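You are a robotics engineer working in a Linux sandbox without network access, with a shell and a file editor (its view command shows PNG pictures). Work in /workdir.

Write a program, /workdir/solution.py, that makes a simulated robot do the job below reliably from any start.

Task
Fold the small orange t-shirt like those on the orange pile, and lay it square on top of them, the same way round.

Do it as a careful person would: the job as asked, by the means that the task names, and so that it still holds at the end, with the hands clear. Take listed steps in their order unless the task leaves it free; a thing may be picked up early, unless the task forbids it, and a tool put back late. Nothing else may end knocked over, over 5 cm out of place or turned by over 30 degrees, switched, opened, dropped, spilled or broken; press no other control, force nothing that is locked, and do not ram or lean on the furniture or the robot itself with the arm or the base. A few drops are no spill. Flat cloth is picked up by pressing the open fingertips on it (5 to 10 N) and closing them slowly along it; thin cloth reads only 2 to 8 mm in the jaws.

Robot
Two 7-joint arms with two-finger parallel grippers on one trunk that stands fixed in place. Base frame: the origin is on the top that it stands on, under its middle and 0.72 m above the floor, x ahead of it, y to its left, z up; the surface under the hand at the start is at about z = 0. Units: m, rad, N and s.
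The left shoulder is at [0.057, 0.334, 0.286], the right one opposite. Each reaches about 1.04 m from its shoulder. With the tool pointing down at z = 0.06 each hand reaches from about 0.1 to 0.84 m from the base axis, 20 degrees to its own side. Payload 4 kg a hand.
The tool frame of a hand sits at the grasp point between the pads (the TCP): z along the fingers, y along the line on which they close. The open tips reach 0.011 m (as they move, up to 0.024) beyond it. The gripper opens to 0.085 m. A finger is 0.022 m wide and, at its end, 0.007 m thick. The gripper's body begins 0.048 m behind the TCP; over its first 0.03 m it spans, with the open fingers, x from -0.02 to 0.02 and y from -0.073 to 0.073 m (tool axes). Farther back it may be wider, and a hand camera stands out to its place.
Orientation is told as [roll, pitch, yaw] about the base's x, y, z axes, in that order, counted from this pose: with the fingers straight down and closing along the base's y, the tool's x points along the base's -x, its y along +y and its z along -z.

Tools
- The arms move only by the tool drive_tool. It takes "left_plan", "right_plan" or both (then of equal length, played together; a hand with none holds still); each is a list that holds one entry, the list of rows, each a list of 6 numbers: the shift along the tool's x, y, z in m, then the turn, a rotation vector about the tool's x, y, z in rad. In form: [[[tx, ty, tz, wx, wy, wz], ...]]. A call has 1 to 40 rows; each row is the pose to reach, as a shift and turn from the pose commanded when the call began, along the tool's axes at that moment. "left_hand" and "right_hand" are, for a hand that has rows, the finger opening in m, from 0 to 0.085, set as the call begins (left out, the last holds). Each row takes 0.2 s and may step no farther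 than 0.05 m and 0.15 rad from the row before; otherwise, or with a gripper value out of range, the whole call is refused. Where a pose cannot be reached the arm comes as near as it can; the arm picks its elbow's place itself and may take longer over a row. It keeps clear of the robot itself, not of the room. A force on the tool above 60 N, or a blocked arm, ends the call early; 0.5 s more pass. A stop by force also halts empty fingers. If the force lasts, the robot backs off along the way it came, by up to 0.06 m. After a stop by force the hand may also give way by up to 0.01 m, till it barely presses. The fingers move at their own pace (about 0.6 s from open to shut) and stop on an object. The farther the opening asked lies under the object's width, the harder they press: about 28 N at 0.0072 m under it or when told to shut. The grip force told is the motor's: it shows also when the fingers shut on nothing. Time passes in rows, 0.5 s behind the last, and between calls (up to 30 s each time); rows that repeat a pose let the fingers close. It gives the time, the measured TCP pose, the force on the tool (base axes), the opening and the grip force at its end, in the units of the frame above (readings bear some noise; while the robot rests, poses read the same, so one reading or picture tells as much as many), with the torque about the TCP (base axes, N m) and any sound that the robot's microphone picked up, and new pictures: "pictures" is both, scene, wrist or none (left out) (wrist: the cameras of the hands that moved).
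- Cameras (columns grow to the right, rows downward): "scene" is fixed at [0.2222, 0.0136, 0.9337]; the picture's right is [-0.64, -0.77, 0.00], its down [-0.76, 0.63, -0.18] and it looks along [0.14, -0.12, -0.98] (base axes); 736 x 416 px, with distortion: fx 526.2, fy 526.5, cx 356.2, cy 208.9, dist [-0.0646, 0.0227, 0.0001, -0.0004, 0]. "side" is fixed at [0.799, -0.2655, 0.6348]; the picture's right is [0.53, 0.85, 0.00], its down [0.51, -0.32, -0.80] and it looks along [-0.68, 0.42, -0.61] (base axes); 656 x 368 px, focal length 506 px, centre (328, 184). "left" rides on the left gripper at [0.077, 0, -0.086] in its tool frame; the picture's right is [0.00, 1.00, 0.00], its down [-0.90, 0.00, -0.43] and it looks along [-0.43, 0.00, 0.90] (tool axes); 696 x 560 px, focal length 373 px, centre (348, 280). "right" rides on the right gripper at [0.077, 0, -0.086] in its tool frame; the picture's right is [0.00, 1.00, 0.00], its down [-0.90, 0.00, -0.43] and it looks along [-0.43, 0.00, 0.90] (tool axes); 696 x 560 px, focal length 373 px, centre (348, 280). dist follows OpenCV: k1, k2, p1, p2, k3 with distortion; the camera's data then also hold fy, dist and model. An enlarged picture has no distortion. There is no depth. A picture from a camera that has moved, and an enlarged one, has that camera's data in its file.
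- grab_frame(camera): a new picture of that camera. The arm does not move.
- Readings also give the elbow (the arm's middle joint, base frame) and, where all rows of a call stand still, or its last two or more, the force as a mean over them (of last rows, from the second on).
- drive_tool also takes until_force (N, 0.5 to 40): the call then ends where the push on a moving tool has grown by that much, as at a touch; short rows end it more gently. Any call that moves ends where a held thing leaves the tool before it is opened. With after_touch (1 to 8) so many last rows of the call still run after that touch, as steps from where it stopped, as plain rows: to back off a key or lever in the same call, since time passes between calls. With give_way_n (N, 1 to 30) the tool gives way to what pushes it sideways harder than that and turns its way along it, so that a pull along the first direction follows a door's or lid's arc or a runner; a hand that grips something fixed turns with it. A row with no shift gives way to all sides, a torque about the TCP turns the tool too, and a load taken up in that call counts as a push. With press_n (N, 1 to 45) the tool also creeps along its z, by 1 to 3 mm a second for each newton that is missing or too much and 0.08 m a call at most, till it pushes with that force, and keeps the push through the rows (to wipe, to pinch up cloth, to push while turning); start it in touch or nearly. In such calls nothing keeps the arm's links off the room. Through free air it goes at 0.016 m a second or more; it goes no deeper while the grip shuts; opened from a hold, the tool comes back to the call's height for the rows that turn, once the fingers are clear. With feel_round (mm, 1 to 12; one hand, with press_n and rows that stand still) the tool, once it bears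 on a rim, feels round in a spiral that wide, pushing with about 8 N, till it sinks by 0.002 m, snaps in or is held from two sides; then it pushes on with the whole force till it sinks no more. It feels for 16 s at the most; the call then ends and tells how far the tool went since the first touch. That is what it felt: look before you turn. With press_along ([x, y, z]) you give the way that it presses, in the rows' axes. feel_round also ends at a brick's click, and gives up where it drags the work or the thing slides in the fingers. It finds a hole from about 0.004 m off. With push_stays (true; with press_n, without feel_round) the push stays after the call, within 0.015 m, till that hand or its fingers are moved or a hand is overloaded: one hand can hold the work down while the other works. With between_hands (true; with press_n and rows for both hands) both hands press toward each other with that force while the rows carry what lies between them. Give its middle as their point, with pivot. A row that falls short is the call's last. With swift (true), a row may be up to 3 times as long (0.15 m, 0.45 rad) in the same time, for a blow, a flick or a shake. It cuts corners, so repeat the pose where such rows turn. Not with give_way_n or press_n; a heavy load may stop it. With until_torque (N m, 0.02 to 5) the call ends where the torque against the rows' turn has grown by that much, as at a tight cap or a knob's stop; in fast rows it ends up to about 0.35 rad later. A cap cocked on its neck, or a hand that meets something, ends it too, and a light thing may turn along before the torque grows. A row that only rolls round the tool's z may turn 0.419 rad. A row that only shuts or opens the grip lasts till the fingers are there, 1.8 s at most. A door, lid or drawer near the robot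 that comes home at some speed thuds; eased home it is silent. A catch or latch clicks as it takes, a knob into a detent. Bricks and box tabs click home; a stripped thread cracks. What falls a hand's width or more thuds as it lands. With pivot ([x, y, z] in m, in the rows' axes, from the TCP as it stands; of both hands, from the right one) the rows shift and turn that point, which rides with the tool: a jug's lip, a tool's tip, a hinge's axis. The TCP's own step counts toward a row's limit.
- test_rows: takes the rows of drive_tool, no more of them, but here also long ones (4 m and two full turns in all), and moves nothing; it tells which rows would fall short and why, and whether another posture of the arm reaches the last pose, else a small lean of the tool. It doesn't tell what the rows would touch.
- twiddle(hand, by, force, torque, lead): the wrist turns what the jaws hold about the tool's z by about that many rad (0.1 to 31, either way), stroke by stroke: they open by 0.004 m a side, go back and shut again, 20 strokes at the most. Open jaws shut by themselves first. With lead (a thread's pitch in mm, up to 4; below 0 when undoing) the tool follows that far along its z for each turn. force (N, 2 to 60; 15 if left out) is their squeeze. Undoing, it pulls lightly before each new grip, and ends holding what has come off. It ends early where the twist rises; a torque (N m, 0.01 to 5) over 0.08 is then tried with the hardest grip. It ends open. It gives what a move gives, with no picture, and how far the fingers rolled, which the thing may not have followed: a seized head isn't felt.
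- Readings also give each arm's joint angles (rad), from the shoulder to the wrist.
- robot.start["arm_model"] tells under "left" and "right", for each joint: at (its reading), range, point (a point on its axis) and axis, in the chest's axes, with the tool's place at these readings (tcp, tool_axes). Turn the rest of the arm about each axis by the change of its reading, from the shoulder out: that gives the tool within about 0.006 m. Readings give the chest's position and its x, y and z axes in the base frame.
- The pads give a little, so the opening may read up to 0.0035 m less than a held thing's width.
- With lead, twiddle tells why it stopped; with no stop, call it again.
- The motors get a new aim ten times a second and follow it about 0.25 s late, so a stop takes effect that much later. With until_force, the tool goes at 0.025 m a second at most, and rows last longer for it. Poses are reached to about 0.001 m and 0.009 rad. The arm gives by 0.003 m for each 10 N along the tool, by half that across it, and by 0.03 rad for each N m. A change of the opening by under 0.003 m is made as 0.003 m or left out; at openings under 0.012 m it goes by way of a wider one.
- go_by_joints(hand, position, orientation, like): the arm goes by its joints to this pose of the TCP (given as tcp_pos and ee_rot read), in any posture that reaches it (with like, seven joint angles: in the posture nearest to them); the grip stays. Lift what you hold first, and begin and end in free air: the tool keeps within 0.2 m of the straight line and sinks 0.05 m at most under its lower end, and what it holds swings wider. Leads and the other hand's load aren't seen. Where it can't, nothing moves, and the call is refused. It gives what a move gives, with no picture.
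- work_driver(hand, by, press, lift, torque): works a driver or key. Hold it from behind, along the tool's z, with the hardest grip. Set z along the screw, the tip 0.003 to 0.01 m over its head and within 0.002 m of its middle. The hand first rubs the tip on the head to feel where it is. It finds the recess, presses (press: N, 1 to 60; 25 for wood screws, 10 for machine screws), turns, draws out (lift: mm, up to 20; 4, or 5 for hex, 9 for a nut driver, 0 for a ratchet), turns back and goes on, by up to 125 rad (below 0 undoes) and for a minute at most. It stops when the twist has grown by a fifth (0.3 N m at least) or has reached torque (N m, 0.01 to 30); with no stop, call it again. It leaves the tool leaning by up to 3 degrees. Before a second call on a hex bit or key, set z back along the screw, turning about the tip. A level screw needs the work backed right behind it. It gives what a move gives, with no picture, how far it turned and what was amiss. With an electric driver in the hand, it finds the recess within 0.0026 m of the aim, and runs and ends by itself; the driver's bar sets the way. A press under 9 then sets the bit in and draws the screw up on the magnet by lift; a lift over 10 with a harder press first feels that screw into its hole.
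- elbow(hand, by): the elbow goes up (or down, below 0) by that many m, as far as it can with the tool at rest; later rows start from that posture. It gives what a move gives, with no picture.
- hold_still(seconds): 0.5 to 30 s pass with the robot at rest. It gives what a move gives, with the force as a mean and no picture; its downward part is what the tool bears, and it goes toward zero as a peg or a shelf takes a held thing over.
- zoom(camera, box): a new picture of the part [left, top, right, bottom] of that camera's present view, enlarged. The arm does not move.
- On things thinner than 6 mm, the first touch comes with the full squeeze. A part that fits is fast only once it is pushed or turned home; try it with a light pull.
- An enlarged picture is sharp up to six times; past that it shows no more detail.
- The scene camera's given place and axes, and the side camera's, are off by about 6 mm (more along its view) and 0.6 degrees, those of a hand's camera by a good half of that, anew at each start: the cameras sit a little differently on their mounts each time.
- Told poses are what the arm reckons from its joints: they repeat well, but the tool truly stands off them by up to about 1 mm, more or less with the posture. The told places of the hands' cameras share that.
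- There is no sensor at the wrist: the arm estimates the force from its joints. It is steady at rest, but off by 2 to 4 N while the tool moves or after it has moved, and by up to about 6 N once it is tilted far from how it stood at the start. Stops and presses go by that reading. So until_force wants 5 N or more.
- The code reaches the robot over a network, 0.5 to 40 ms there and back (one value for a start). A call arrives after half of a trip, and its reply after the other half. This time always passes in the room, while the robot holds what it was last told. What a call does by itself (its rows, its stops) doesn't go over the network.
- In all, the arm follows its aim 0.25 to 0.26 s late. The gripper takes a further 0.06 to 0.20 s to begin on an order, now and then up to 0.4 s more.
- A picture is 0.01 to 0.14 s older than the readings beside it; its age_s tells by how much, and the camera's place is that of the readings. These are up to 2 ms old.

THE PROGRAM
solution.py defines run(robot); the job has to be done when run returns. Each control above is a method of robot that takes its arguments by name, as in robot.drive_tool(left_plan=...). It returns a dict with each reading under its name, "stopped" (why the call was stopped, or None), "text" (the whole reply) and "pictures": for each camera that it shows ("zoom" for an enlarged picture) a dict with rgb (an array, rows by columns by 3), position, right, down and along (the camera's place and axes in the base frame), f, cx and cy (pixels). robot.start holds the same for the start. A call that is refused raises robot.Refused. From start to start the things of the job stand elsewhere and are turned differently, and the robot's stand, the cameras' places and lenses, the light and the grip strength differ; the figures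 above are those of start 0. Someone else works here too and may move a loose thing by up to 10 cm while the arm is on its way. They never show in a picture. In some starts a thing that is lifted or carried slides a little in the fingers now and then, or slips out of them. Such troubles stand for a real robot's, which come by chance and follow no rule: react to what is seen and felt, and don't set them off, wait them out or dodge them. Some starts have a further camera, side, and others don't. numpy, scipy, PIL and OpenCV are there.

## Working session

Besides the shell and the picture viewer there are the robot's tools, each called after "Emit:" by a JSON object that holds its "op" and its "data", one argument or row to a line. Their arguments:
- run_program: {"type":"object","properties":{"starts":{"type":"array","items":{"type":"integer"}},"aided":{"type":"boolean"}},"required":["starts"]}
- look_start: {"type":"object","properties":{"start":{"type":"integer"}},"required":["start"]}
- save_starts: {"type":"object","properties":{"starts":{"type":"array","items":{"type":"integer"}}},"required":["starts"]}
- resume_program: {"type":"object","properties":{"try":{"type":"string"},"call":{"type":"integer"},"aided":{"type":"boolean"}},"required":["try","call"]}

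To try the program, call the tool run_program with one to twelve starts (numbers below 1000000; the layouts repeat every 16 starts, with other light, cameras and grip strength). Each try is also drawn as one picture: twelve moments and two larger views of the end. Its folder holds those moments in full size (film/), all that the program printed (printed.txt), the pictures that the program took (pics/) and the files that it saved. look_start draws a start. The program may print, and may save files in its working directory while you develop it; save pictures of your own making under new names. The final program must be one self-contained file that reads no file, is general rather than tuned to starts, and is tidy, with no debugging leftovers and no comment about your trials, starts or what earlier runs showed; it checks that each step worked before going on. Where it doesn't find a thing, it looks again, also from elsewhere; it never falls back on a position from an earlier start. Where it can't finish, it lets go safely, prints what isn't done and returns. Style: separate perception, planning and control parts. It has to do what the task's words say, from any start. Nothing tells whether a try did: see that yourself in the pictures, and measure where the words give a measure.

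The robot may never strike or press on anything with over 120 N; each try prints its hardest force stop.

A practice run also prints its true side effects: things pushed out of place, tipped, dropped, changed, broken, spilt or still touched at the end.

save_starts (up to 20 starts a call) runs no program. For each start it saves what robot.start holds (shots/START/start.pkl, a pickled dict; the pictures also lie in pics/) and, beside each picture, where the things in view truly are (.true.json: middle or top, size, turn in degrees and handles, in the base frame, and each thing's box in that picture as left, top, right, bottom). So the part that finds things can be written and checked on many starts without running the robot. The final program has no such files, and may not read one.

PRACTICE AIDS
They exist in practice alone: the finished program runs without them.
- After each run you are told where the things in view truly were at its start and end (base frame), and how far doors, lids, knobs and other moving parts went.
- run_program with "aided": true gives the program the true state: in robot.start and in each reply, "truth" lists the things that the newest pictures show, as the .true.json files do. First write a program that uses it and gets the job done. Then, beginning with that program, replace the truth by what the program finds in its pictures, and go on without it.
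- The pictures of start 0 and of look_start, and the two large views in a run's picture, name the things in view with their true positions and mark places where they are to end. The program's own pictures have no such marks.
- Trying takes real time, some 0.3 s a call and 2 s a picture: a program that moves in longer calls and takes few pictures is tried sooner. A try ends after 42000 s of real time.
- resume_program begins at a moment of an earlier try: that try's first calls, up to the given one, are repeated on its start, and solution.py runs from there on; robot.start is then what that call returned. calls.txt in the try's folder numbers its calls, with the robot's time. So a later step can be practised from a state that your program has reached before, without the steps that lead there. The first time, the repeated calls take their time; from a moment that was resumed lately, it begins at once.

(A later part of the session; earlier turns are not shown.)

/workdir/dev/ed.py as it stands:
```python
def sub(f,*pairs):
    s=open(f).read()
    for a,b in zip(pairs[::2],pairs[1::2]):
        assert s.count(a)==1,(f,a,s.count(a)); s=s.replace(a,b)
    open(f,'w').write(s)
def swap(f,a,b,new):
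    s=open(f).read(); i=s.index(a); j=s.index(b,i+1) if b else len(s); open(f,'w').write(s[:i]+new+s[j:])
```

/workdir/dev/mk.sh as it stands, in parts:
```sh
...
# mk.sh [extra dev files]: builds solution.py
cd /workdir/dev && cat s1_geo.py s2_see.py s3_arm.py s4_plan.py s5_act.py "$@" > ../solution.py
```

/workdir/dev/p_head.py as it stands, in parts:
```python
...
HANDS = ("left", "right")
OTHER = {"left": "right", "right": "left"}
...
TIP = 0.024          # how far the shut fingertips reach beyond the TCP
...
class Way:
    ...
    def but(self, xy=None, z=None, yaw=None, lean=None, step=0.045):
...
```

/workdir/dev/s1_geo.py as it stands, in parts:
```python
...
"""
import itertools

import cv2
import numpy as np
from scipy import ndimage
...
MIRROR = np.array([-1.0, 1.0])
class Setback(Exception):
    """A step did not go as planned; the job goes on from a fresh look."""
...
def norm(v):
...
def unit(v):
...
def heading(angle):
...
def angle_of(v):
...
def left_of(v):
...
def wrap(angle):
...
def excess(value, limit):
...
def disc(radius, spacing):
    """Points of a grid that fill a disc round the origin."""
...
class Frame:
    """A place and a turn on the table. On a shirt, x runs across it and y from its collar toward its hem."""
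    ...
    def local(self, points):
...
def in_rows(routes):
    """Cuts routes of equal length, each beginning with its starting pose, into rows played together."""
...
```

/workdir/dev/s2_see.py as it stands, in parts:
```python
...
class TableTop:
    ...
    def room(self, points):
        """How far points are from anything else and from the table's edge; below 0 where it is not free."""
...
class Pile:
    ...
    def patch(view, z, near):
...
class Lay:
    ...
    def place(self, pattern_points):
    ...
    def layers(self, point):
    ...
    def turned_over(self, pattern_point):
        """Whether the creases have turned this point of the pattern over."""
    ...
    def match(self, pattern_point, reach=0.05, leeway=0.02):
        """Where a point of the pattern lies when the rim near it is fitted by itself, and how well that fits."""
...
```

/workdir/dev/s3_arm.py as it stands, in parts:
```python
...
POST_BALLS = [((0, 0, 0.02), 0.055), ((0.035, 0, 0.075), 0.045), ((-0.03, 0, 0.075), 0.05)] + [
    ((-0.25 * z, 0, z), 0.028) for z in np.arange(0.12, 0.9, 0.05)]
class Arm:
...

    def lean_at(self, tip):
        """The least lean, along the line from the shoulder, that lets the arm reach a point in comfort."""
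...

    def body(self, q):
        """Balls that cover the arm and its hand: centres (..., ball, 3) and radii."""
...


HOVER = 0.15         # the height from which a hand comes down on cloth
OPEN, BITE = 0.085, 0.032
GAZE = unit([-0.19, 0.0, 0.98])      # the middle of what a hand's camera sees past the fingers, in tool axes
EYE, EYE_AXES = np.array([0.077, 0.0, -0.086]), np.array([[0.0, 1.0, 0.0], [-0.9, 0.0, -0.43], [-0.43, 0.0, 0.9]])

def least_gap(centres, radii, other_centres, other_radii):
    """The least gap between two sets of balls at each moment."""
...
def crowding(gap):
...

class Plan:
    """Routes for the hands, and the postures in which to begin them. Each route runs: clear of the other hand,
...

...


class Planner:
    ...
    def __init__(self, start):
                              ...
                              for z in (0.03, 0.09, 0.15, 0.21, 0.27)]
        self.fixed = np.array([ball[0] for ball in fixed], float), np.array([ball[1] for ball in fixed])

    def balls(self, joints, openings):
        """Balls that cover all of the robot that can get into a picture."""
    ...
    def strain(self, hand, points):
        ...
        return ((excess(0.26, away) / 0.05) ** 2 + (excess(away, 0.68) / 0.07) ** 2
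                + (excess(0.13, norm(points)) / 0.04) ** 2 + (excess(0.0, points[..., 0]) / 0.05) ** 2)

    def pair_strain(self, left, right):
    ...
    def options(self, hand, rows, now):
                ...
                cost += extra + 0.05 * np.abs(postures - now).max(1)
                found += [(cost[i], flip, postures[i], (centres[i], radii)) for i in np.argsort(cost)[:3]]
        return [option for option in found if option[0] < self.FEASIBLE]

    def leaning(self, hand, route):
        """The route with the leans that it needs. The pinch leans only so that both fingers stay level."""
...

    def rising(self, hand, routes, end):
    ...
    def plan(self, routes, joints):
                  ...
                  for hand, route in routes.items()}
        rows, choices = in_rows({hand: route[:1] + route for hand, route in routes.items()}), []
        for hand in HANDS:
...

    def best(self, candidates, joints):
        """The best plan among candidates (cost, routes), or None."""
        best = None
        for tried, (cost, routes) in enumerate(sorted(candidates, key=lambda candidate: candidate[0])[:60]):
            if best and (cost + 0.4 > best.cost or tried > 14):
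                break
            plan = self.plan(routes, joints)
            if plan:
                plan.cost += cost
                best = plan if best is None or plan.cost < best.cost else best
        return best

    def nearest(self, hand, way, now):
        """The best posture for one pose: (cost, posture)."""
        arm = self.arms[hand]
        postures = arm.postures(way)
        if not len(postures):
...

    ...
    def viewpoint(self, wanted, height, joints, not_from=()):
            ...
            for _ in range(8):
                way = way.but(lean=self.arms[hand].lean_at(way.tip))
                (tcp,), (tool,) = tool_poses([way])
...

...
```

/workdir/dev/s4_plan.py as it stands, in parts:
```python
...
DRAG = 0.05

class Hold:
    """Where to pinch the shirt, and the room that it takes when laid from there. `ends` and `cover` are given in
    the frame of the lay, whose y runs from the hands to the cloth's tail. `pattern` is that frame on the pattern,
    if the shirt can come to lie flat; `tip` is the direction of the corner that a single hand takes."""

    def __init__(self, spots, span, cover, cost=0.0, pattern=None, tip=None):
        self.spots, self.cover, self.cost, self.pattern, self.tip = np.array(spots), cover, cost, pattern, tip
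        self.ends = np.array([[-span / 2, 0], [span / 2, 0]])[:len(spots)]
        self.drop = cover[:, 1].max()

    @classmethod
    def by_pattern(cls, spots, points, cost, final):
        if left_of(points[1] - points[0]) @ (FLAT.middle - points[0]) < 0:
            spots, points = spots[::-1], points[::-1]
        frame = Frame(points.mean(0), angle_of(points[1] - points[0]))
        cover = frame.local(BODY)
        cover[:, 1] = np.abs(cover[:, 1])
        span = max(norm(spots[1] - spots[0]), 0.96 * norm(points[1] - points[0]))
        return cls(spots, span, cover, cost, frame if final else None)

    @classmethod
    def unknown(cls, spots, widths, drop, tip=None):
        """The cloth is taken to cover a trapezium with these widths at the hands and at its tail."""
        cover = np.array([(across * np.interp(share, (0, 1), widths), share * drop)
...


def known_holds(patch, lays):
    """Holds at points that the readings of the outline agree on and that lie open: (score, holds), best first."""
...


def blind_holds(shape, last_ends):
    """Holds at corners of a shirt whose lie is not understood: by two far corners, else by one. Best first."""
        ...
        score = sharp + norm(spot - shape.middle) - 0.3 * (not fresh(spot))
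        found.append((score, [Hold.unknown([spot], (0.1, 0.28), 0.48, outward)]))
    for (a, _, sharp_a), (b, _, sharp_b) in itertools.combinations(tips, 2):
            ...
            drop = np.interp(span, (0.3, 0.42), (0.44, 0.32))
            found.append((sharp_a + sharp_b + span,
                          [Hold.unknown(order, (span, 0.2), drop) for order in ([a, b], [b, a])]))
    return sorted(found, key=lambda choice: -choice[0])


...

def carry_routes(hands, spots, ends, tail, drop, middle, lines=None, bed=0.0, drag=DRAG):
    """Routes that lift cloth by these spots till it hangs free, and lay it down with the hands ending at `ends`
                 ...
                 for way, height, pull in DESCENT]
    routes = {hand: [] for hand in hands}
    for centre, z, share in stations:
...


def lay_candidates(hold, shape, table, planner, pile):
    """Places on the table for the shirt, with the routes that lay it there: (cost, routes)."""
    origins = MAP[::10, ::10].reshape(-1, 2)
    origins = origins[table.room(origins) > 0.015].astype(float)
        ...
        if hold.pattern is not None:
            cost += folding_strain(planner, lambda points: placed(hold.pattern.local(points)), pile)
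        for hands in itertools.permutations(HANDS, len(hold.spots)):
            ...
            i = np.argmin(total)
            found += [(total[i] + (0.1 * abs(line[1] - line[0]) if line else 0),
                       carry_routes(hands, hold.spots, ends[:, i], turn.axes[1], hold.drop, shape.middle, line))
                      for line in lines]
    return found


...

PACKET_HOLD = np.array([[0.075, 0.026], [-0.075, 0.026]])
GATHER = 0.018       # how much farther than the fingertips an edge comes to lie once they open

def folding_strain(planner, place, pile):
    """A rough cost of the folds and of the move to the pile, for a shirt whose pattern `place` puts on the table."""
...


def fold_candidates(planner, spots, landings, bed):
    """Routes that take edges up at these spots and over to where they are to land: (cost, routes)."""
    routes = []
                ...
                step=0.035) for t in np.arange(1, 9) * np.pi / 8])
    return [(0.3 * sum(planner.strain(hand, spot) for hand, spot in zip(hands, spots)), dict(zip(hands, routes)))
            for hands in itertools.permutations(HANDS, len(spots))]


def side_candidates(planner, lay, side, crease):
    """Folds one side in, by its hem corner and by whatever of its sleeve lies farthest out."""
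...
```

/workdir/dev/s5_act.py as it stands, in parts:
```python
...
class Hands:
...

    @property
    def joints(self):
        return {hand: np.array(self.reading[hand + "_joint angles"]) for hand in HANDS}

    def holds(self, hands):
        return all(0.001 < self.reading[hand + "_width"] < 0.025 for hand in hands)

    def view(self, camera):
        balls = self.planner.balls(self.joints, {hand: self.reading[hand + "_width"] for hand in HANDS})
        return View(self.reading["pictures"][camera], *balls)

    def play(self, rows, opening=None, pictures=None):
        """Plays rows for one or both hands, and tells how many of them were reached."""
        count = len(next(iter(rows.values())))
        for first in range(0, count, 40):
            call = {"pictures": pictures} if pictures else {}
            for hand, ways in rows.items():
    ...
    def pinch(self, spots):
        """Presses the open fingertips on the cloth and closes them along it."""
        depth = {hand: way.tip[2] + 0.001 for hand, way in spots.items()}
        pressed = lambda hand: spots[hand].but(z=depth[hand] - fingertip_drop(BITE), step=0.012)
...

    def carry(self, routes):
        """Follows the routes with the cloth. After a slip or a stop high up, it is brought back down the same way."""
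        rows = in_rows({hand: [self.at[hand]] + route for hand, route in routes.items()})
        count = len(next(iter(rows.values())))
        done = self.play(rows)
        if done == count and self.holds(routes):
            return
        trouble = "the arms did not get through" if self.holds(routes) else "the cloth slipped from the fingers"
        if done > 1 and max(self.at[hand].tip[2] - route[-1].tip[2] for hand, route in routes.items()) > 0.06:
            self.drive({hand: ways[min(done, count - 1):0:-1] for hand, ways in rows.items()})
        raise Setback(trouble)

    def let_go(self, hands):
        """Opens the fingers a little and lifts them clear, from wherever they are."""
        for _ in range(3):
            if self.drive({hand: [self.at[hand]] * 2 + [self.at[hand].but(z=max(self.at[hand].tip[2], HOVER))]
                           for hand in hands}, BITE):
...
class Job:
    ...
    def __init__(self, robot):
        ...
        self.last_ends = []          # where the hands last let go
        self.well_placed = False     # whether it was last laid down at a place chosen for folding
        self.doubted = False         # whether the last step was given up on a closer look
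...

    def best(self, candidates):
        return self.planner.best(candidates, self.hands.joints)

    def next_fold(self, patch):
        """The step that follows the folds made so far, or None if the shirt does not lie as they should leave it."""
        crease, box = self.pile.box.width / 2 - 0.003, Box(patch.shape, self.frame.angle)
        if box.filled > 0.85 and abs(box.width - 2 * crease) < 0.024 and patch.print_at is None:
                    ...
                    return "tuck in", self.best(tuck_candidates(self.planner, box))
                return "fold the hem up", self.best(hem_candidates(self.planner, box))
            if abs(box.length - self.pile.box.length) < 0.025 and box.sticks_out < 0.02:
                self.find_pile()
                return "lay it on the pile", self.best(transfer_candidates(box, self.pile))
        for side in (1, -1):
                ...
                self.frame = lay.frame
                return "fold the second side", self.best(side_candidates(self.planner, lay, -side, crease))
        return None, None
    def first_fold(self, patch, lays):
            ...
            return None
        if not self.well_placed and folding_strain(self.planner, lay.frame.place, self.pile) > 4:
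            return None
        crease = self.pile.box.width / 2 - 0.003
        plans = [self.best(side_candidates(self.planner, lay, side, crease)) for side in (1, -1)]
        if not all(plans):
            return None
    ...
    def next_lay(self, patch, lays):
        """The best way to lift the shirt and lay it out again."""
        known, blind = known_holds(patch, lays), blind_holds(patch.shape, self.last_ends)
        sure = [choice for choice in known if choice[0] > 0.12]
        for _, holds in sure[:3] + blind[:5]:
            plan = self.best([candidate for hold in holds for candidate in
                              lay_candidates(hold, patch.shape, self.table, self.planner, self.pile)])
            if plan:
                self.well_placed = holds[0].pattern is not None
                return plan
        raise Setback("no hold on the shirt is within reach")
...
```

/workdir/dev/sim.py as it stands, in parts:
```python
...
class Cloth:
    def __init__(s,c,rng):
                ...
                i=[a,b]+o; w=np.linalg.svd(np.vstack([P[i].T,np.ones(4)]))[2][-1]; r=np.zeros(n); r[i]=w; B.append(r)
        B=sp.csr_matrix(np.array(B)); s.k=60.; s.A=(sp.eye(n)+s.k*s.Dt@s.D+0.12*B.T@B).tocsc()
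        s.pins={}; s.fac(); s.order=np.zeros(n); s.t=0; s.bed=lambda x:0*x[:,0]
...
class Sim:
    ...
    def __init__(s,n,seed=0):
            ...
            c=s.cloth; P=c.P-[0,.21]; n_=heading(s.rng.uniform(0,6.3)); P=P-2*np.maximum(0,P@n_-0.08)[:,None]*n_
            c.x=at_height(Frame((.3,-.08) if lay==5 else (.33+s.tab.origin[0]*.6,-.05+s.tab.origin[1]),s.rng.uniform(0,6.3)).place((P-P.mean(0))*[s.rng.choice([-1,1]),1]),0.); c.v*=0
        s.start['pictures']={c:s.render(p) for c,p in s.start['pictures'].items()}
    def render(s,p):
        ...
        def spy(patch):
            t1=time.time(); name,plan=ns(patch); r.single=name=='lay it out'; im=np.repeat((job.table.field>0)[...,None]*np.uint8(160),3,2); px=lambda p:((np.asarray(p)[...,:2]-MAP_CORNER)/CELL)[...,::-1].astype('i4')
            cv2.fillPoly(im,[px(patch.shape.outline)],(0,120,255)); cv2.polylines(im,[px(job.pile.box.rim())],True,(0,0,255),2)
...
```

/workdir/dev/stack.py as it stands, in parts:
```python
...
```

```bash
cd /workdir/dev && cat > t4.py <<'E'
from sim import *
class B:
    def __init__(s,f,l): s.frame,s.length,s.width=f,l,0.189
r=Sim(0); pl=r.pl; np.set_printoptions(precision=2,suppress=True,linewidth=170)
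for deg in (-90,90,-30,30):
    a=np.radians(deg)+np.pi/2; f=Frame(Frame((.34,-.03),a).place([0,-.21]),a)
    for c,routes in hem_candidates(pl,B(f,.425)):
        routes={h:pl.leaning(h,x) for h,x in routes.items()}
        routes={h:pl.rising(h,routes,0)[::-1]+x+pl.rising(h,routes,-1) for h,x in routes.items()}
        rows=in_rows({h:x[:1]+x for h,x in routes.items()}); O={h:pl.options(h,rows[h],r.q[h]) for h in HANDS}
        best=None
        for A,Bb in itertools.product(O['left'],O['right']):
            d=norm(A[3][0][:,:,None]-Bb[3][0][:,None])-A[3][1][:,None]-Bb[3][1]
            if best is None or d.min()>best[0]: best=(round(d.min(),3),np.unravel_index(d.argmin(),d.shape),A[1],Bb[1])
        print(deg,routes['left'][2].tip[:2],{h:[(round(float(o[0]),1),int(o[1])) for o in O[h]] for h in O},best and (best[0],[int(i) for i in best[1]]))
E
python3 t4.py
```

```text
-90 [0.42 0.18] {'left': [(0.1, 0), (0.1, 0), (0.1, 0), (0.0, 3), (0.0, 3), (0.0, 3)], 'right': [(0.6, 0), (0.6, 0), (0.6, 0), (0.4, 3), (0.4, 3), (0.5, 3)]} (np.float64(-0.017), [13, 14, 10])
-90 [0.27 0.18] {'left': [(0.5, 0), (0.5, 0), (0.6, 0), (0.4, 3), (0.4, 3), (0.4, 3)], 'right': [(0.2, 0), (0.2, 0), (0.2, 0), (0.1, 3), (0.1, 3), (0.1, 3)]} (np.float64(-0.018), [1, 10, 14])
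90 [ 0.27 -0.24] {'left': [(0.3, 0), (0.4, 0), (0.4, 0), (0.4, 3), (0.4, 3), (0.4, 3)], 'right': [(0.0, 0), (0.0, 0), (0.0, 0), (0.1, 3), (0.1, 3), (0.1, 3)]} (np.float64(-0.008), [13, 10, 14])
90 [ 0.41 -0.24] {'left': [(0.1, 0), (0.1, 0), (0.1, 0), (0.2, 3), (0.2, 3), (0.2, 3)], 'right': [(0.4, 0), (0.4, 0), (0.4, 0), (0.5, 3), (0.5, 3), (0.5, 3)]} (np.float64(-0.02), [1, 6, 7])
-30 [0.2  0.14] {'left': [(0.6, 0), (0.7, 0), (0.7, 0), (0.5, 3), (0.5, 3), (0.6, 3)], 'right': []} None
-30 [0.12 0.01] {'left': [], 'right': [(0.1, 0), (0.1, 0), (0.1, 0), (0.8, 3), (1.1, 3), (1.1, 3)]} None
30 [ 0.12 -0.07] {'left': [(5.5, 0), (5.9, 0), (6.2, 0), (0.1, 3), (0.1, 3), (0.1, 3)], 'right': [(0.5, 0), (0.6, 0), (0.6, 0), (0.8, 3), (0.8, 3), (0.9, 3)]} (np.float64(-0.071), [3, 9, 8])
30 [ 0.2 -0.2] {'left': [(1.3, 0), (1.3, 0), (1.3, 0), (0.1, 3), (0.1, 3), (0.1, 3)], 'right': [(0.6, 3), (0.7, 3), (0.7, 3)]} (np.float64(-0.068), [1, 14, 14])
```

```bash
cd /workdir/dev && python3 - <<'E'
from ed import *
swap('s3_arm.py','    def lean_at(','    def body(','''    def leans(self, tip, leans):
        """A rough cost of reaching a point with each of these leans, and points along the arm (lean, point, 3)."""
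        upper, fore = norm(self.points[3] - self.shoulder), norm(self.points[5] - self.points[3])
        angle = norm(leans)[:, None]
        fingers = np.hstack([leans * np.sinc(angle / np.pi), -np.cos(angle)])
        wrist = tip - (norm(self.tcp - self.points[5]) + TIP) * fingers
        reach = norm(wrist - self.shoulder)[:, None]
        out = (wrist - self.shoulder) / reach
        up = [0.0, 0.0, 1.0] - out[:, 2:] * out
        along = np.minimum(upper, (upper ** 2 + reach ** 2 - fore ** 2) / (2 * reach))
        elbow = self.shoulder + along * out + np.sqrt(excess(upper ** 2, along ** 2)) * up / norm(up)[:, None]
        bend = np.arccos(np.clip(((wrist - elbow) * fingers).sum(1) / norm(wrist - elbow), -1, 1))
        strain = (excess(reach[:, 0], 0.69) + excess(0.275, reach[:, 0]) + 0.3 * excess(bend, 1.75)
                  + excess(0.08, norm((wrist - self.shoulder)[:, :2])))
        points = [tip - 0.12 * fingers, tip - 0.22 * fingers] + [wrist + s * (elbow - wrist) for s in (0, 0.3, 0.6, 1)]
        return 60 * strain + 2 * angle[:, 0] + 2 * angle[:, 0] ** 2, np.stack(points, 1)

''')
swap('s3_arm.py','    def leaning(','        rows, choices =','''    def leaning(self, ways, pinching=False):
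        """Poses for one or both hands with the least leans that bring them into reach and keep the arms apart.
        For a pinch, both fingers stay level."""
        shortlists = []
        for hand, way in ways.items():
            leans = np.outer(np.arange(-10, 11) * 0.06, heading(way.yaw)) if pinching else LEANS
            cost, points = self.arms[hand].leans(way.tip, leans)
            few = np.argsort(cost)[:70]
            cost = cost[few] + crowding(least_gap(points[few], np.full(6, 0.05), *self.post))
            shortlists.append((leans[few], cost, points[few]))
        if len(ways) == 1 or norm(ways["left"].tip - ways["right"].tip) > 0.45:
            picks = [np.argmin(cost) for _, cost, _ in shortlists]
        else:
            (_, cost_a, points_a), (_, cost_b, points_b) = shortlists
            gap = least_gap(points_a[:, None], np.full(6, 0.055), points_b[None], np.full(6, 0.055))
            picks = np.unravel_index(np.argmin(cost_a[:, None] + cost_b + crowding(gap - 0.015)), gap.shape)
        return {hand: way.but(lean=leans[pick])
                for (hand, way), (leans, _, _), pick in zip(ways.items(), shortlists, picks)}

    def rising(self, ways):
        """The poses over the hands' places: straight above them, and from there clear of each other."""
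        above = {hand: way.but(z=HOVER + excess(way.tip[2], 0.03)) for hand, way in ways.items()}
        if len(ways) == 1:
            return [above, above]
        apart = {hand: (way.tip - ways[OTHER[hand]].tip)[:2] for hand, way in ways.items()}
        return [above, self.leaning({hand: way.but(xy=way.tip[:2] + unit(apart[hand]) * excess(0.28, norm(apart[hand])) / 2)
                                     for hand, way in above.items()})]

    def plan(self, routes, joints):
        stations = [self.leaning(dict(zip(routes, ways)), k == 0) for k, ways in enumerate(zip(*routes.values()))]
        stations = self.rising(stations[0])[::-1] + stations + self.rising(stations[-1])
        routes = {hand: [station[hand] for station in stations] for hand in routes}
''')
sub('s3_arm.py',"way = way.but(lean=self.arms[hand].lean_at(way.tip))","way = self.leaning({hand: way})[hand]","np.argsort(cost)[:3]]","np.argsort(cost)[:6]]",
"OPEN, BITE = 0.085, 0.032\n","OPEN, BITE = 0.085, 0.032\nLEANS = disc(1.05, 0.06)\n",
"np.array([ball[1] for ball in fixed])\n","np.array([ball[1] for ball in fixed])\n        self.post = tuple(part[:len(POST_BALLS)] for part in self.fixed)\n",
"(excess(0.13, norm(points)) / 0.04) ** 2","(excess(0.135, norm(points - [0.03, 0.0])) / 0.02) ** 2")
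sub('s5_act.py',"depth = {hand: way.tip[2] + 0.001 for","depth = {hand: way.tip[2] + 0.001 + 0.009 * np.sin(norm(way.lean)) for")
E
export OMP_NUM_THREADS=1 OPENBLAS_NUM_THREADS=1; time (python3 t3.py 0 2 8 & python3 t3.py 9 15 5; wait)
```

```text
0 -120: 19.5| 0.4|  -   -90: 2.1| 0.8|  -   -60: 5.6| 0.5| 0.5  -30: 12.8|  - | 0.4  0: 1.3| 5.4| 0.4  30: 17.8|  - | 0.4  60: 2.5| 0.8| 0.8  90: 7.2| 1.7| 0.7  120: 8.8| 0.2| 0.4  180: 12.6| 1.1| 4.9
9 -120: 45.2| 0.8| 6.6  -90: 6.7| 1.5|  -   -60: 16.7| 4.2| 1.3  -30: 45.8|  - | 0.5  0: 15.4|  - | 0.4  30: 55.5|  - | 0.4  60: 6.5| 1.8| 2.7  90: 20.1| 2.7|  -   120: 16.3| 1.3|  -   180: 21.6| 2.4|  - 
2 -120: 4.0| 1.0| 4.1  -90: 15.5|  - | 6.0  -60: 5.1| 0.9| 0.6  -30: 14.0|  - | 0.4  0: 4.6|  - | 0.4  30: 5.6|  - | 0.4  60: 13.0| 2.2| 0.5  90: 5.1| 0.8|  -   120: 18.6| 0.6| 6.1  180: 12.9| 0.9|  - 
15 -120: 19.3| 6.4| 7.3  -90: 43.7|  - |  -   -60: 14.1| 4.9| 3.5  -30: 26.8|  - | 0.4  0: 53.7|  - | 0.3  30: 32.8|  - | 0.4  60: 50.9|  - | 2.1  90: 14.3| 1.4|  -   120: 28.4| 0.7|  -   180: 41.1|  - |  - 
8 -120: 3.6| 1.1| 5.4  -90: 14.6|  - | 6.9  -60: 4.1| 0.8| 0.6  -30: 13.2|  - | 0.3  0: 3.9|  - | 0.3  30: 5.1|  - | 0.2  60: 12.1| 2.3| 0.4  90: 4.1| 0.6|  -   120: 17.8| 0.5|  -   180: 12.4| 0.7|  - 
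5 -120: 26.2| 1.1|  -   -90: 5.9| 0.9|  -   -60: 18.7| 4.9|  -   -30: 65.2|  - |  -   0: 30.7|  - |  -   30: 57.2|  - |  -   60: 11.8| 2.8|  -   90: 16.5| 4.2|  -   120: 15.6| 4.4|  -   180: 17.1| 4.6|  - 
real	0m41.988s
user	1m20.672s
sys	0m0.182s
```

```bash
cd /workdir/dev && python3 - <<'E'
from ed import *
swap('s3_arm.py','    def best(','    def nearest(','''    def best(self, candidates, joints):
        """The best plan among candidates, or None."""
        best, found = None, 0
        for candidate in sorted(candidates, key=lambda candidate: candidate.cost)[:50]:
            if best and (candidate.cost + 0.4 > best.cost or found > 9):
                break
            plan = self.plan(candidate.routes, joints)
            if plan:
                found += 1
                plan.cost += candidate.cost
                if candidate.sequel and (best is None or plan.cost < best.cost):
                    plan.cost += candidate.sequel()
                best = plan if best is None or plan.cost < best.cost else best
        return best

''')
sub('s3_arm.py','class Plan:','''# Routes by hand from a pinch to a release, with their cost and, if any, a function for the cost of later steps.
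Candidate = namedtuple("Candidate", "cost routes sequel", defaults=[None])


class Plan:''')
sub('s1_geo.py','import itertools\n','import itertools\nfrom collections import namedtuple\nfrom functools import partial\n')
swap('s4_plan.py','def carry_routes(','    routes = {hand: [] for','''def taut_descent(drop, drag):
    """The way down for cloth that hangs this far: (way still to go, height over its bed)."""
    return [(way * drop + pull * drag, height * drop) for way, height, pull in DESCENT]


def carry_routes(hands, spots, ends, tail, descent, middle, lines=None, bed=0.0):
    """Routes that lift cloth by these spots till it hangs free, and lay it down with the hands ending at `ends`
    and the cloth behind them in the direction `tail`. `lines` are a single hand's yaw before and after."""
    order = np.array([1 if hand == "left" else -1 for hand in hands]) * (len(hands) - 1)
    if lines is None:
        lines = [wrap(angle_of(order @ pair) - np.pi / 2) + np.pi / 2 for pair in (spots, ends)]
    spans = norm(spots[0] - spots[-1]), norm(ends[0] - ends[-1])
    start, end, drop = spots.mean(0), ends.mean(0), descent[0][1]
    lifted, hung = start + 0.7 * (middle - start), end + tail * descent[0][0]
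    stations = [(start, 0.0, 0.0), (start + 0.25 * (middle - start), 0.35 * drop, 0.0), (lifted, drop, 0.0)]
    count = max(2, int(np.ceil(abs(lines[1] - lines[0]) / 0.5)))
    stations += [(lifted + share * (hung - lifted), drop + bed + 0.04, share) for share in np.arange(1, count + 1) / count]
    stations += [(end + tail * way, bed + LET_GO + height, 1.0) for way, height in descent]
''')
swap('s4_plan.py','def lay_candidates(','    origins = MAP','''def lay_candidates(hold, shape, table, planner, pile, folding_cost):
    """Places on the table for the shirt, with the routes that lay it there."""
''')
swap('s4_plan.py','            found += [(total[i]','    return found\n','''            sequel = None
            if hold.pattern is not None:
                sequel = partial(folding_cost, Frame(placed(hold.pattern.local([[0, 0]]))[0, i], angle - hold.pattern.angle))
            found += [Candidate(total[i] + (0.1 * abs(line[1] - line[0]) if line else 0),
                                carry_routes(hands, hold.spots, ends[:, i], turn.axes[1], taut_descent(hold.drop, DRAG),
                                             shape.middle, line), sequel) for line in lines]
''')
sub('s4_plan.py',"cost += folding_strain(planner, lambda","cost += 0.5 * folding_strain(planner, lambda",
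"over to where they are to land: (cost, routes).","over to where they are to land.",
"return [(0.3 * sum(planner.strain(hand, spot) for hand, spot in zip(hands, spots)), dict(zip(hands, routes)))","return [Candidate(0.1 * sum(planner.strain(hand, spot) for hand, spot in zip(hands, spots)), dict(zip(hands, routes)))")
swap('s4_plan.py','def side_candidates(',None,'''def side_spots(lay, side):
    """Where to take one side of the flat shirt: by whatever of its sleeve lies farthest out, and by its hem corner."""
    edge = lay.frame.local(lay.shape.outline) * [side, 1]
    edge = edge[edge[:, 1] < 0.22]
    farthest = edge[np.argmax(edge[:, 0] - 0.15 * np.abs(edge[:, 1] - 0.08))]
    return np.array([lay.frame.place((farthest - [0.011, 0]) * [side, 1]), lay.match(SIDE_HEM * [side, 1])[0]])


def side_candidates(planner, frame, spots, crease):
    """Folds the side with these spots in, along a line this far from the shirt's middle."""
    across = frame.local(spots)[:, 0]
    outward = np.sign(across[0]) * frame.axes[0]
    return fold_candidates(planner, spots, spots - np.outer(2 * (np.abs(across) - crease) - GATHER, outward), 0.003)


def hem_candidates(planner, frame, length):
    """Brings the hem of the strip up to its shoulders."""
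    across = PACKET_HOLD * [1, 0]
    return fold_candidates(planner, frame.place(across + [0, length - 0.008]),
                           frame.place(across + [0, 0.026 + GATHER]), 0.008)


def tuck_candidates(planner, box):
    """Folds in what sticks out of a side of the strip."""
    outward = np.sign(box.frame.local(box.stray)[0]) * box.frame.axes[0]
    spot = box.stray - 0.008 * outward
    return fold_candidates(planner, [spot], [spot - (2 * box.sticks_out + 0.005) * outward], 0.006)


def transfer_candidates(frame, length, pile):
    """Takes the packet by its shoulders and lays it face up on the pile."""
    ends = pile.box.frame.place(PACKET_HOLD * MIRROR + [0, 0.012 + (pile.box.length - length) / 2])
    return [Candidate(0.0, carry_routes(hands, frame.place(PACKET_HOLD), ends, pile.box.frame.axes[1],
                                        taut_descent(length - 0.035, 0.015), frame.place([0, length]), bed=pile.top + 0.004))
            for hands in itertools.permutations(HANDS)]
''')
sub('s4_plan.py',"PACKET_HOLD = np","SIDE_HEM = np.array([HALF_WIDTH - 0.008, LENGTH - 0.016])\nPACKET_HOLD = np")
swap('s5_act.py','    def carry(','    def let_go(','''    def carry(self, routes):
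        """Follows the routes with the cloth, and feels for it where it hangs and at the end. After a slip or a stop
        high up, it is brought back down the same way."""
        rows = in_rows({hand: [self.at[hand]] + route for hand, route in routes.items()})
        heights = np.array([way.tip[2] for way in next(iter(rows.values()))])
        hung = np.flatnonzero(heights > heights.max() - 1e-6)[-1] + 1
        done = 0
        for stop in [hung, len(heights)] if heights.max() > 0.22 else [len(heights)]:
            done += self.play({hand: ways[done:stop] for hand, ways in rows.items()})
            if done < stop or not self.holds(routes):
                trouble = "the arms did not get through" if self.holds(routes) else "the cloth slipped from the fingers"
                if done > 1 and heights[done - 1] > heights[-1] + 0.06:
                    self.drive({hand: ways[done - 1::-1] for hand, ways in rows.items()})
                raise Setback(trouble)

''')
sub('s5_act.py',"crease, box = self.pile.box.width / 2 - 0.003, Box(patch.shape, self.frame.angle)","crease, box = self.crease, Box(patch.shape, self.frame.angle)",
"hem_candidates(self.planner, box))","hem_candidates(self.planner, box.frame, box.length))","transfer_candidates(box, self.pile)","transfer_candidates(box.frame, box.length, self.pile)",
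'return "fold the second side", self.best(side_candidates(self.planner, lay, -side, crease))','return "fold the second side", self.side_plan(lay.frame, side_spots(lay, -side))',
"self.table, self.planner, self.pile)])","self.table, self.planner, self.pile,\n                                             self.folding_cost)])",
"    def next_fold(",'''    @property
    def crease(self):
        """How far from the shirt's middle its sides are folded."""
        return self.pile.box.width / 2 - 0.003

    def side_plan(self, frame, spots):
        return self.best(side_candidates(self.planner, frame, spots, self.crease))

    def folding_cost(self, frame):
        """What the folds and the move to the pile would cost the arms, for a shirt lying flat in this frame."""
        plans = [self.side_plan(frame, frame.place(np.array([SLEEVE, SIDE_HEM]) * side)) for side in (1, MIRROR)]
        plans += [self.best(hem_candidates(self.planner, frame, LENGTH)),
                  self.best(transfer_candidates(frame, self.pile.box.length, self.pile))]
        return sum(0.7 * plan.cost if plan else 15.0 for plan in plans)

    def next_fold(''',
'''        if not self.well_placed and folding_strain(self.planner, lay.frame.place, self.pile) > 4:
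            return None
        crease = self.pile.box.width / 2 - 0.003
        plans = [self.best(side_candidates(self.planner, lay, side, crease)) for side in (1, -1)]
''','''        if self.misplaced < 2 and self.folding_cost(lay.frame) > 14:
            self.misplaced += 1
            return None
        plans = [self.side_plan(lay.frame, side_spots(lay, side)) for side in (1, -1)]
''',"                self.well_placed = holds[0].pattern is not None\n","",
"self.well_placed = False     # whether it was last laid down at a place chosen for folding","self.misplaced = 0           # how often it lay flat at a place that is bad for folding")
sub('sim.py',"0.12*B.T@B","0.8*B.T@B","s.rng.uniform(0,6.3)).place((P-P.mean(0))*[s.rng.choice([-1,1]),1]),0.)","s.rng.uniform(0,6.3)).place(.8*(P-P.mean(0))*[s.rng.choice([-1,1]),1]),0.)","        s.start['pictures']={c:s.render","        s.start['pictures']={c:s.render")
E
export OMP_NUM_THREADS=1 OPENBLAS_NUM_THREADS=1; unset FLAT; (timeout 570 python3 sim.py 10 0 2 8  &  timeout 570 python3 sim.py 10 1 11 15; wait); python3 stack.py 0 1 2 8 11 15
```

```text
0 False sim 358 cpu 162 out out out out out out out out out out []
1 False sim 350 cpu 173 out out out out side out out out out out []
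2 False sim 418 cpu 154 out out out out out out out out out out []
11 False sim 373 cpu 210 out out out out side out out out out out []
8 False sim 335 cpu 149 out out out out out out out out out out []
15 False sim 511 cpu 117 out out out out out out out out out out []
```

View /workdir/m.png

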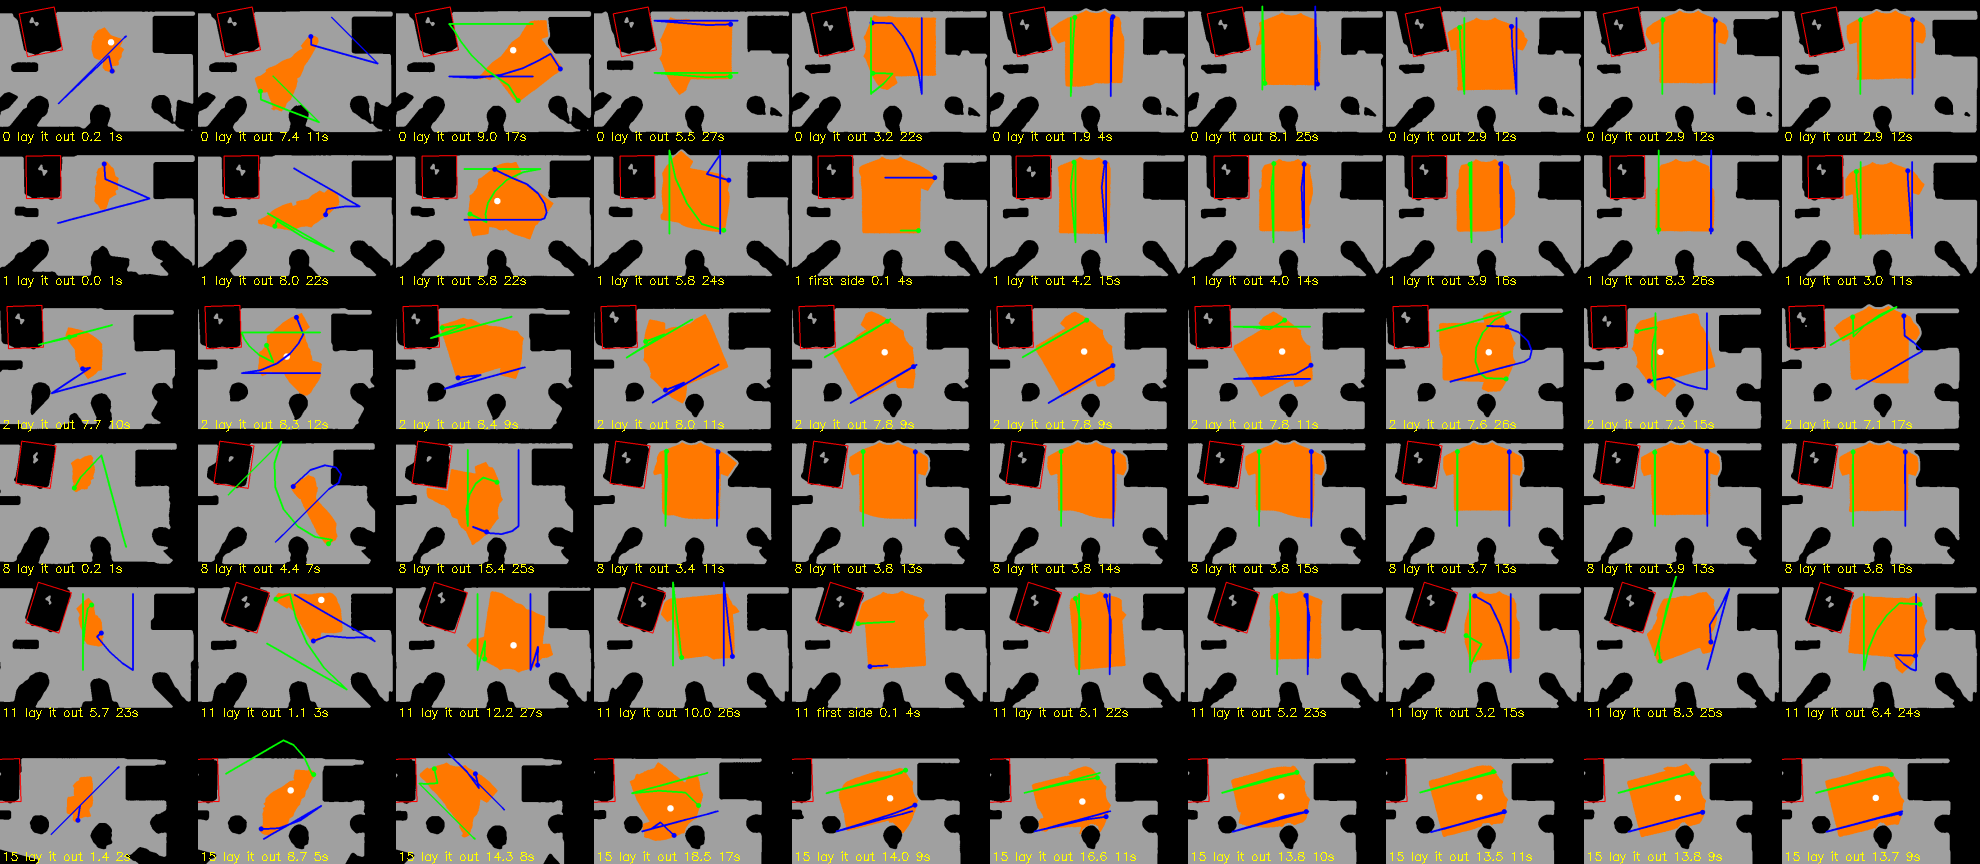

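```bash
cd /workdir/dev && python3 - <<'E'
from ed import *
swap('s4_plan.py','class Hold:','    @classmethod\n    def unknown','''class Hold:
    """Where to pinch the shirt, and the room that it takes when laid from there. `ends` and `cover` are given in
    the frame of the lay, whose y runs from the hands to the cloth's tail. `pattern` is that frame on the pattern,
    where that is known; `final` tells that the shirt should come to lie flat on its face; `tip` is the direction
    of the corner that a single hand takes."""

    def __init__(self, spots, span, cover, cost=0.0, pattern=None, final=False, tip=None):
        self.spots, self.cover, self.cost = np.array(spots), cover, cost
        self.pattern, self.final, self.tip = pattern, final, tip
        self.ends = np.array([[-span / 2, 0], [span / 2, 0]])[:len(spots)]
        self.drop = cover[:, 1].max()

    @classmethod
    def by_pattern(cls, spots, points, cost, final):
        if left_of(points[1] - points[0]) @ (FLAT.middle - points[0]) < 0:
            spots, points = spots[::-1], points[::-1]
        frame = Frame(points.mean(0), angle_of(points[1] - points[0]))
        cover = frame.local(BODY)
        cover[:, 1] = np.abs(cover[:, 1])
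        span = max(norm(spots[1] - spots[0]), 0.96 * norm(points[1] - points[0]))
        return cls(spots, span, cover, cost, frame, final)

''')
swap('s4_plan.py','def known_holds(','def blind_holds(','''def known_holds(patch, lays, tried):
    """Holds at points that the readings of the outline agree on and that lie open: (score, pair, holds), best first.
    Pairs that have just been tried count for less."""
    lays = lays[:8]
    belief = np.exp(-(np.array([lay.cost for lay in lays]) - lays[0].cost) / 2.5)
    trust = np.exp(-(excess(lays[0].cost, 22) / 8) ** 2)
    found = []
    for lay, (pair, (a, b, worth, final)) in itertools.product(lays[:4], enumerate(PAIRS)):
        points = np.array([a, b])
        spots, fits = (np.array(part) for part in zip(*[lay.match(point) for point in points]))
        bare = np.prod([1.0 if lay.layers(spot) < 2 else 0.45 for spot in spots])
        agree = [min(norm(other.place(points * m) - spots).max() for m in (1, MIRROR)) < 0.04 for other in lays]
        score = trust * worth * bare * fits.prod() * np.average(agree, weights=belief)
        score *= 0.55 ** sum(norm(PAIRS[old][0] - a) + norm(PAIRS[old][1] - b) < 0.15 for old in tried[-2:])
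        if norm(spots[0] - spots[1]) > 0.155 and score > 0.03:
            if lay.turned_over(PRINT_AT) == (patch.print_at is None):
                points = points * MIRROR
            found.append((score, pair, [Hold.by_pattern(spots, points, 0.0, final),
                                        Hold.by_pattern(spots, points * MIRROR, 16.0 * final, False)]))
    return sorted(found, key=lambda choice: -choice[0])


''')
sub('s4_plan.py',"found.append((score, [Hold.unknown(","found.append((score, None, [Hold.unknown(","found.append((sharp_a + sharp_b + span,\n","found.append((sharp_a + sharp_b + span, None,\n",
'''        if hold.pattern is not None:
            cost += 0.5 * folding_strain(planner, lambda points: placed(hold.pattern.local(points)), pile)
''','''        if hold.final:
            cost += folding_strain(planner, table, lambda points: placed(hold.pattern.local(points)), pile)
        elif hold.pattern is not None:
            cost += 2 * abs(np.sin(angle - hold.pattern.angle))      # lying sideways, it can be taken either way round
''','''            if hold.pattern is not None:
                sequel''','''            if hold.final:
                sequel''')
swap('s4_plan.py','def folding_strain(','def fold_candidates(','''def folding_strain(planner, table, place, pile):
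    """A rough cost of the folds and of the move to the pile, for a shirt whose pattern `place` puts on the table."""
    pairs = [place(np.array([SLEEVE, HEM]) * side) for side in (1, MIRROR)] + [place(PACKET_HOLD + [0, 0.39])]
    cost = sum(np.minimum(planner.pair_strain(a, b), planner.pair_strain(b, a)) for a, b in pairs)
    cost += np.minimum(*[planner.pair_strain(*place(hold)) + planner.pair_strain(*pile.box.frame.place(hold[::-1]))
                         for hold in (PACKET_HOLD, PACKET_HOLD[::-1])])
    pinched = place(np.vstack([PACKET_HOLD, SIDE_HEM, SIDE_HEM * MIRROR]))
    return 0.4 * cost + ((excess(0.04, table.room(pinched)) / 0.015) ** 2).sum(0)


''')
sub('s5_act.py',"known_holds(patch, lays), blind","known_holds(patch, lays, self.tried), blind","for _, holds in sure[:3] + blind[:5]:","for _, pair, holds in sure[:3] + blind[:5]:",
"            if plan:\n                return plan\n","            if plan:\n                self.tried = [] if pair is None else self.tried + [pair]\n                return plan\n",
"        self.misplaced = 0 ","        self.tried = []              # the pairs of points by which it was last held\n        self.misplaced = 0 ")
sub('sim.py',"t1=time.time(); name,plan=ns(patch);","t1=time.time(); name,plan=ns(patch); pickle.dump(patch.shape.outline,open(f'/tmp/o_{n}_{len(ims)}.pkl','wb'));")
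E
export OMP_NUM_THREADS=1 OPENBLAS_NUM_THREADS=1; (timeout 570 python3 sim.py 10 0 2 8  &  timeout 570 python3 sim.py 10 1 11 15; wait); python3 stack.py 0 1 2 8 11 15
```

```text
1 False sim 347 cpu 127 out out out out out out side out out side []
0 False sim 391 cpu 196 out out out out out out out out out out []
11 False sim 383 cpu 230 out out out out out out out out out out []
2 False sim 388 cpu 259 out out out out out out out out out out []
```

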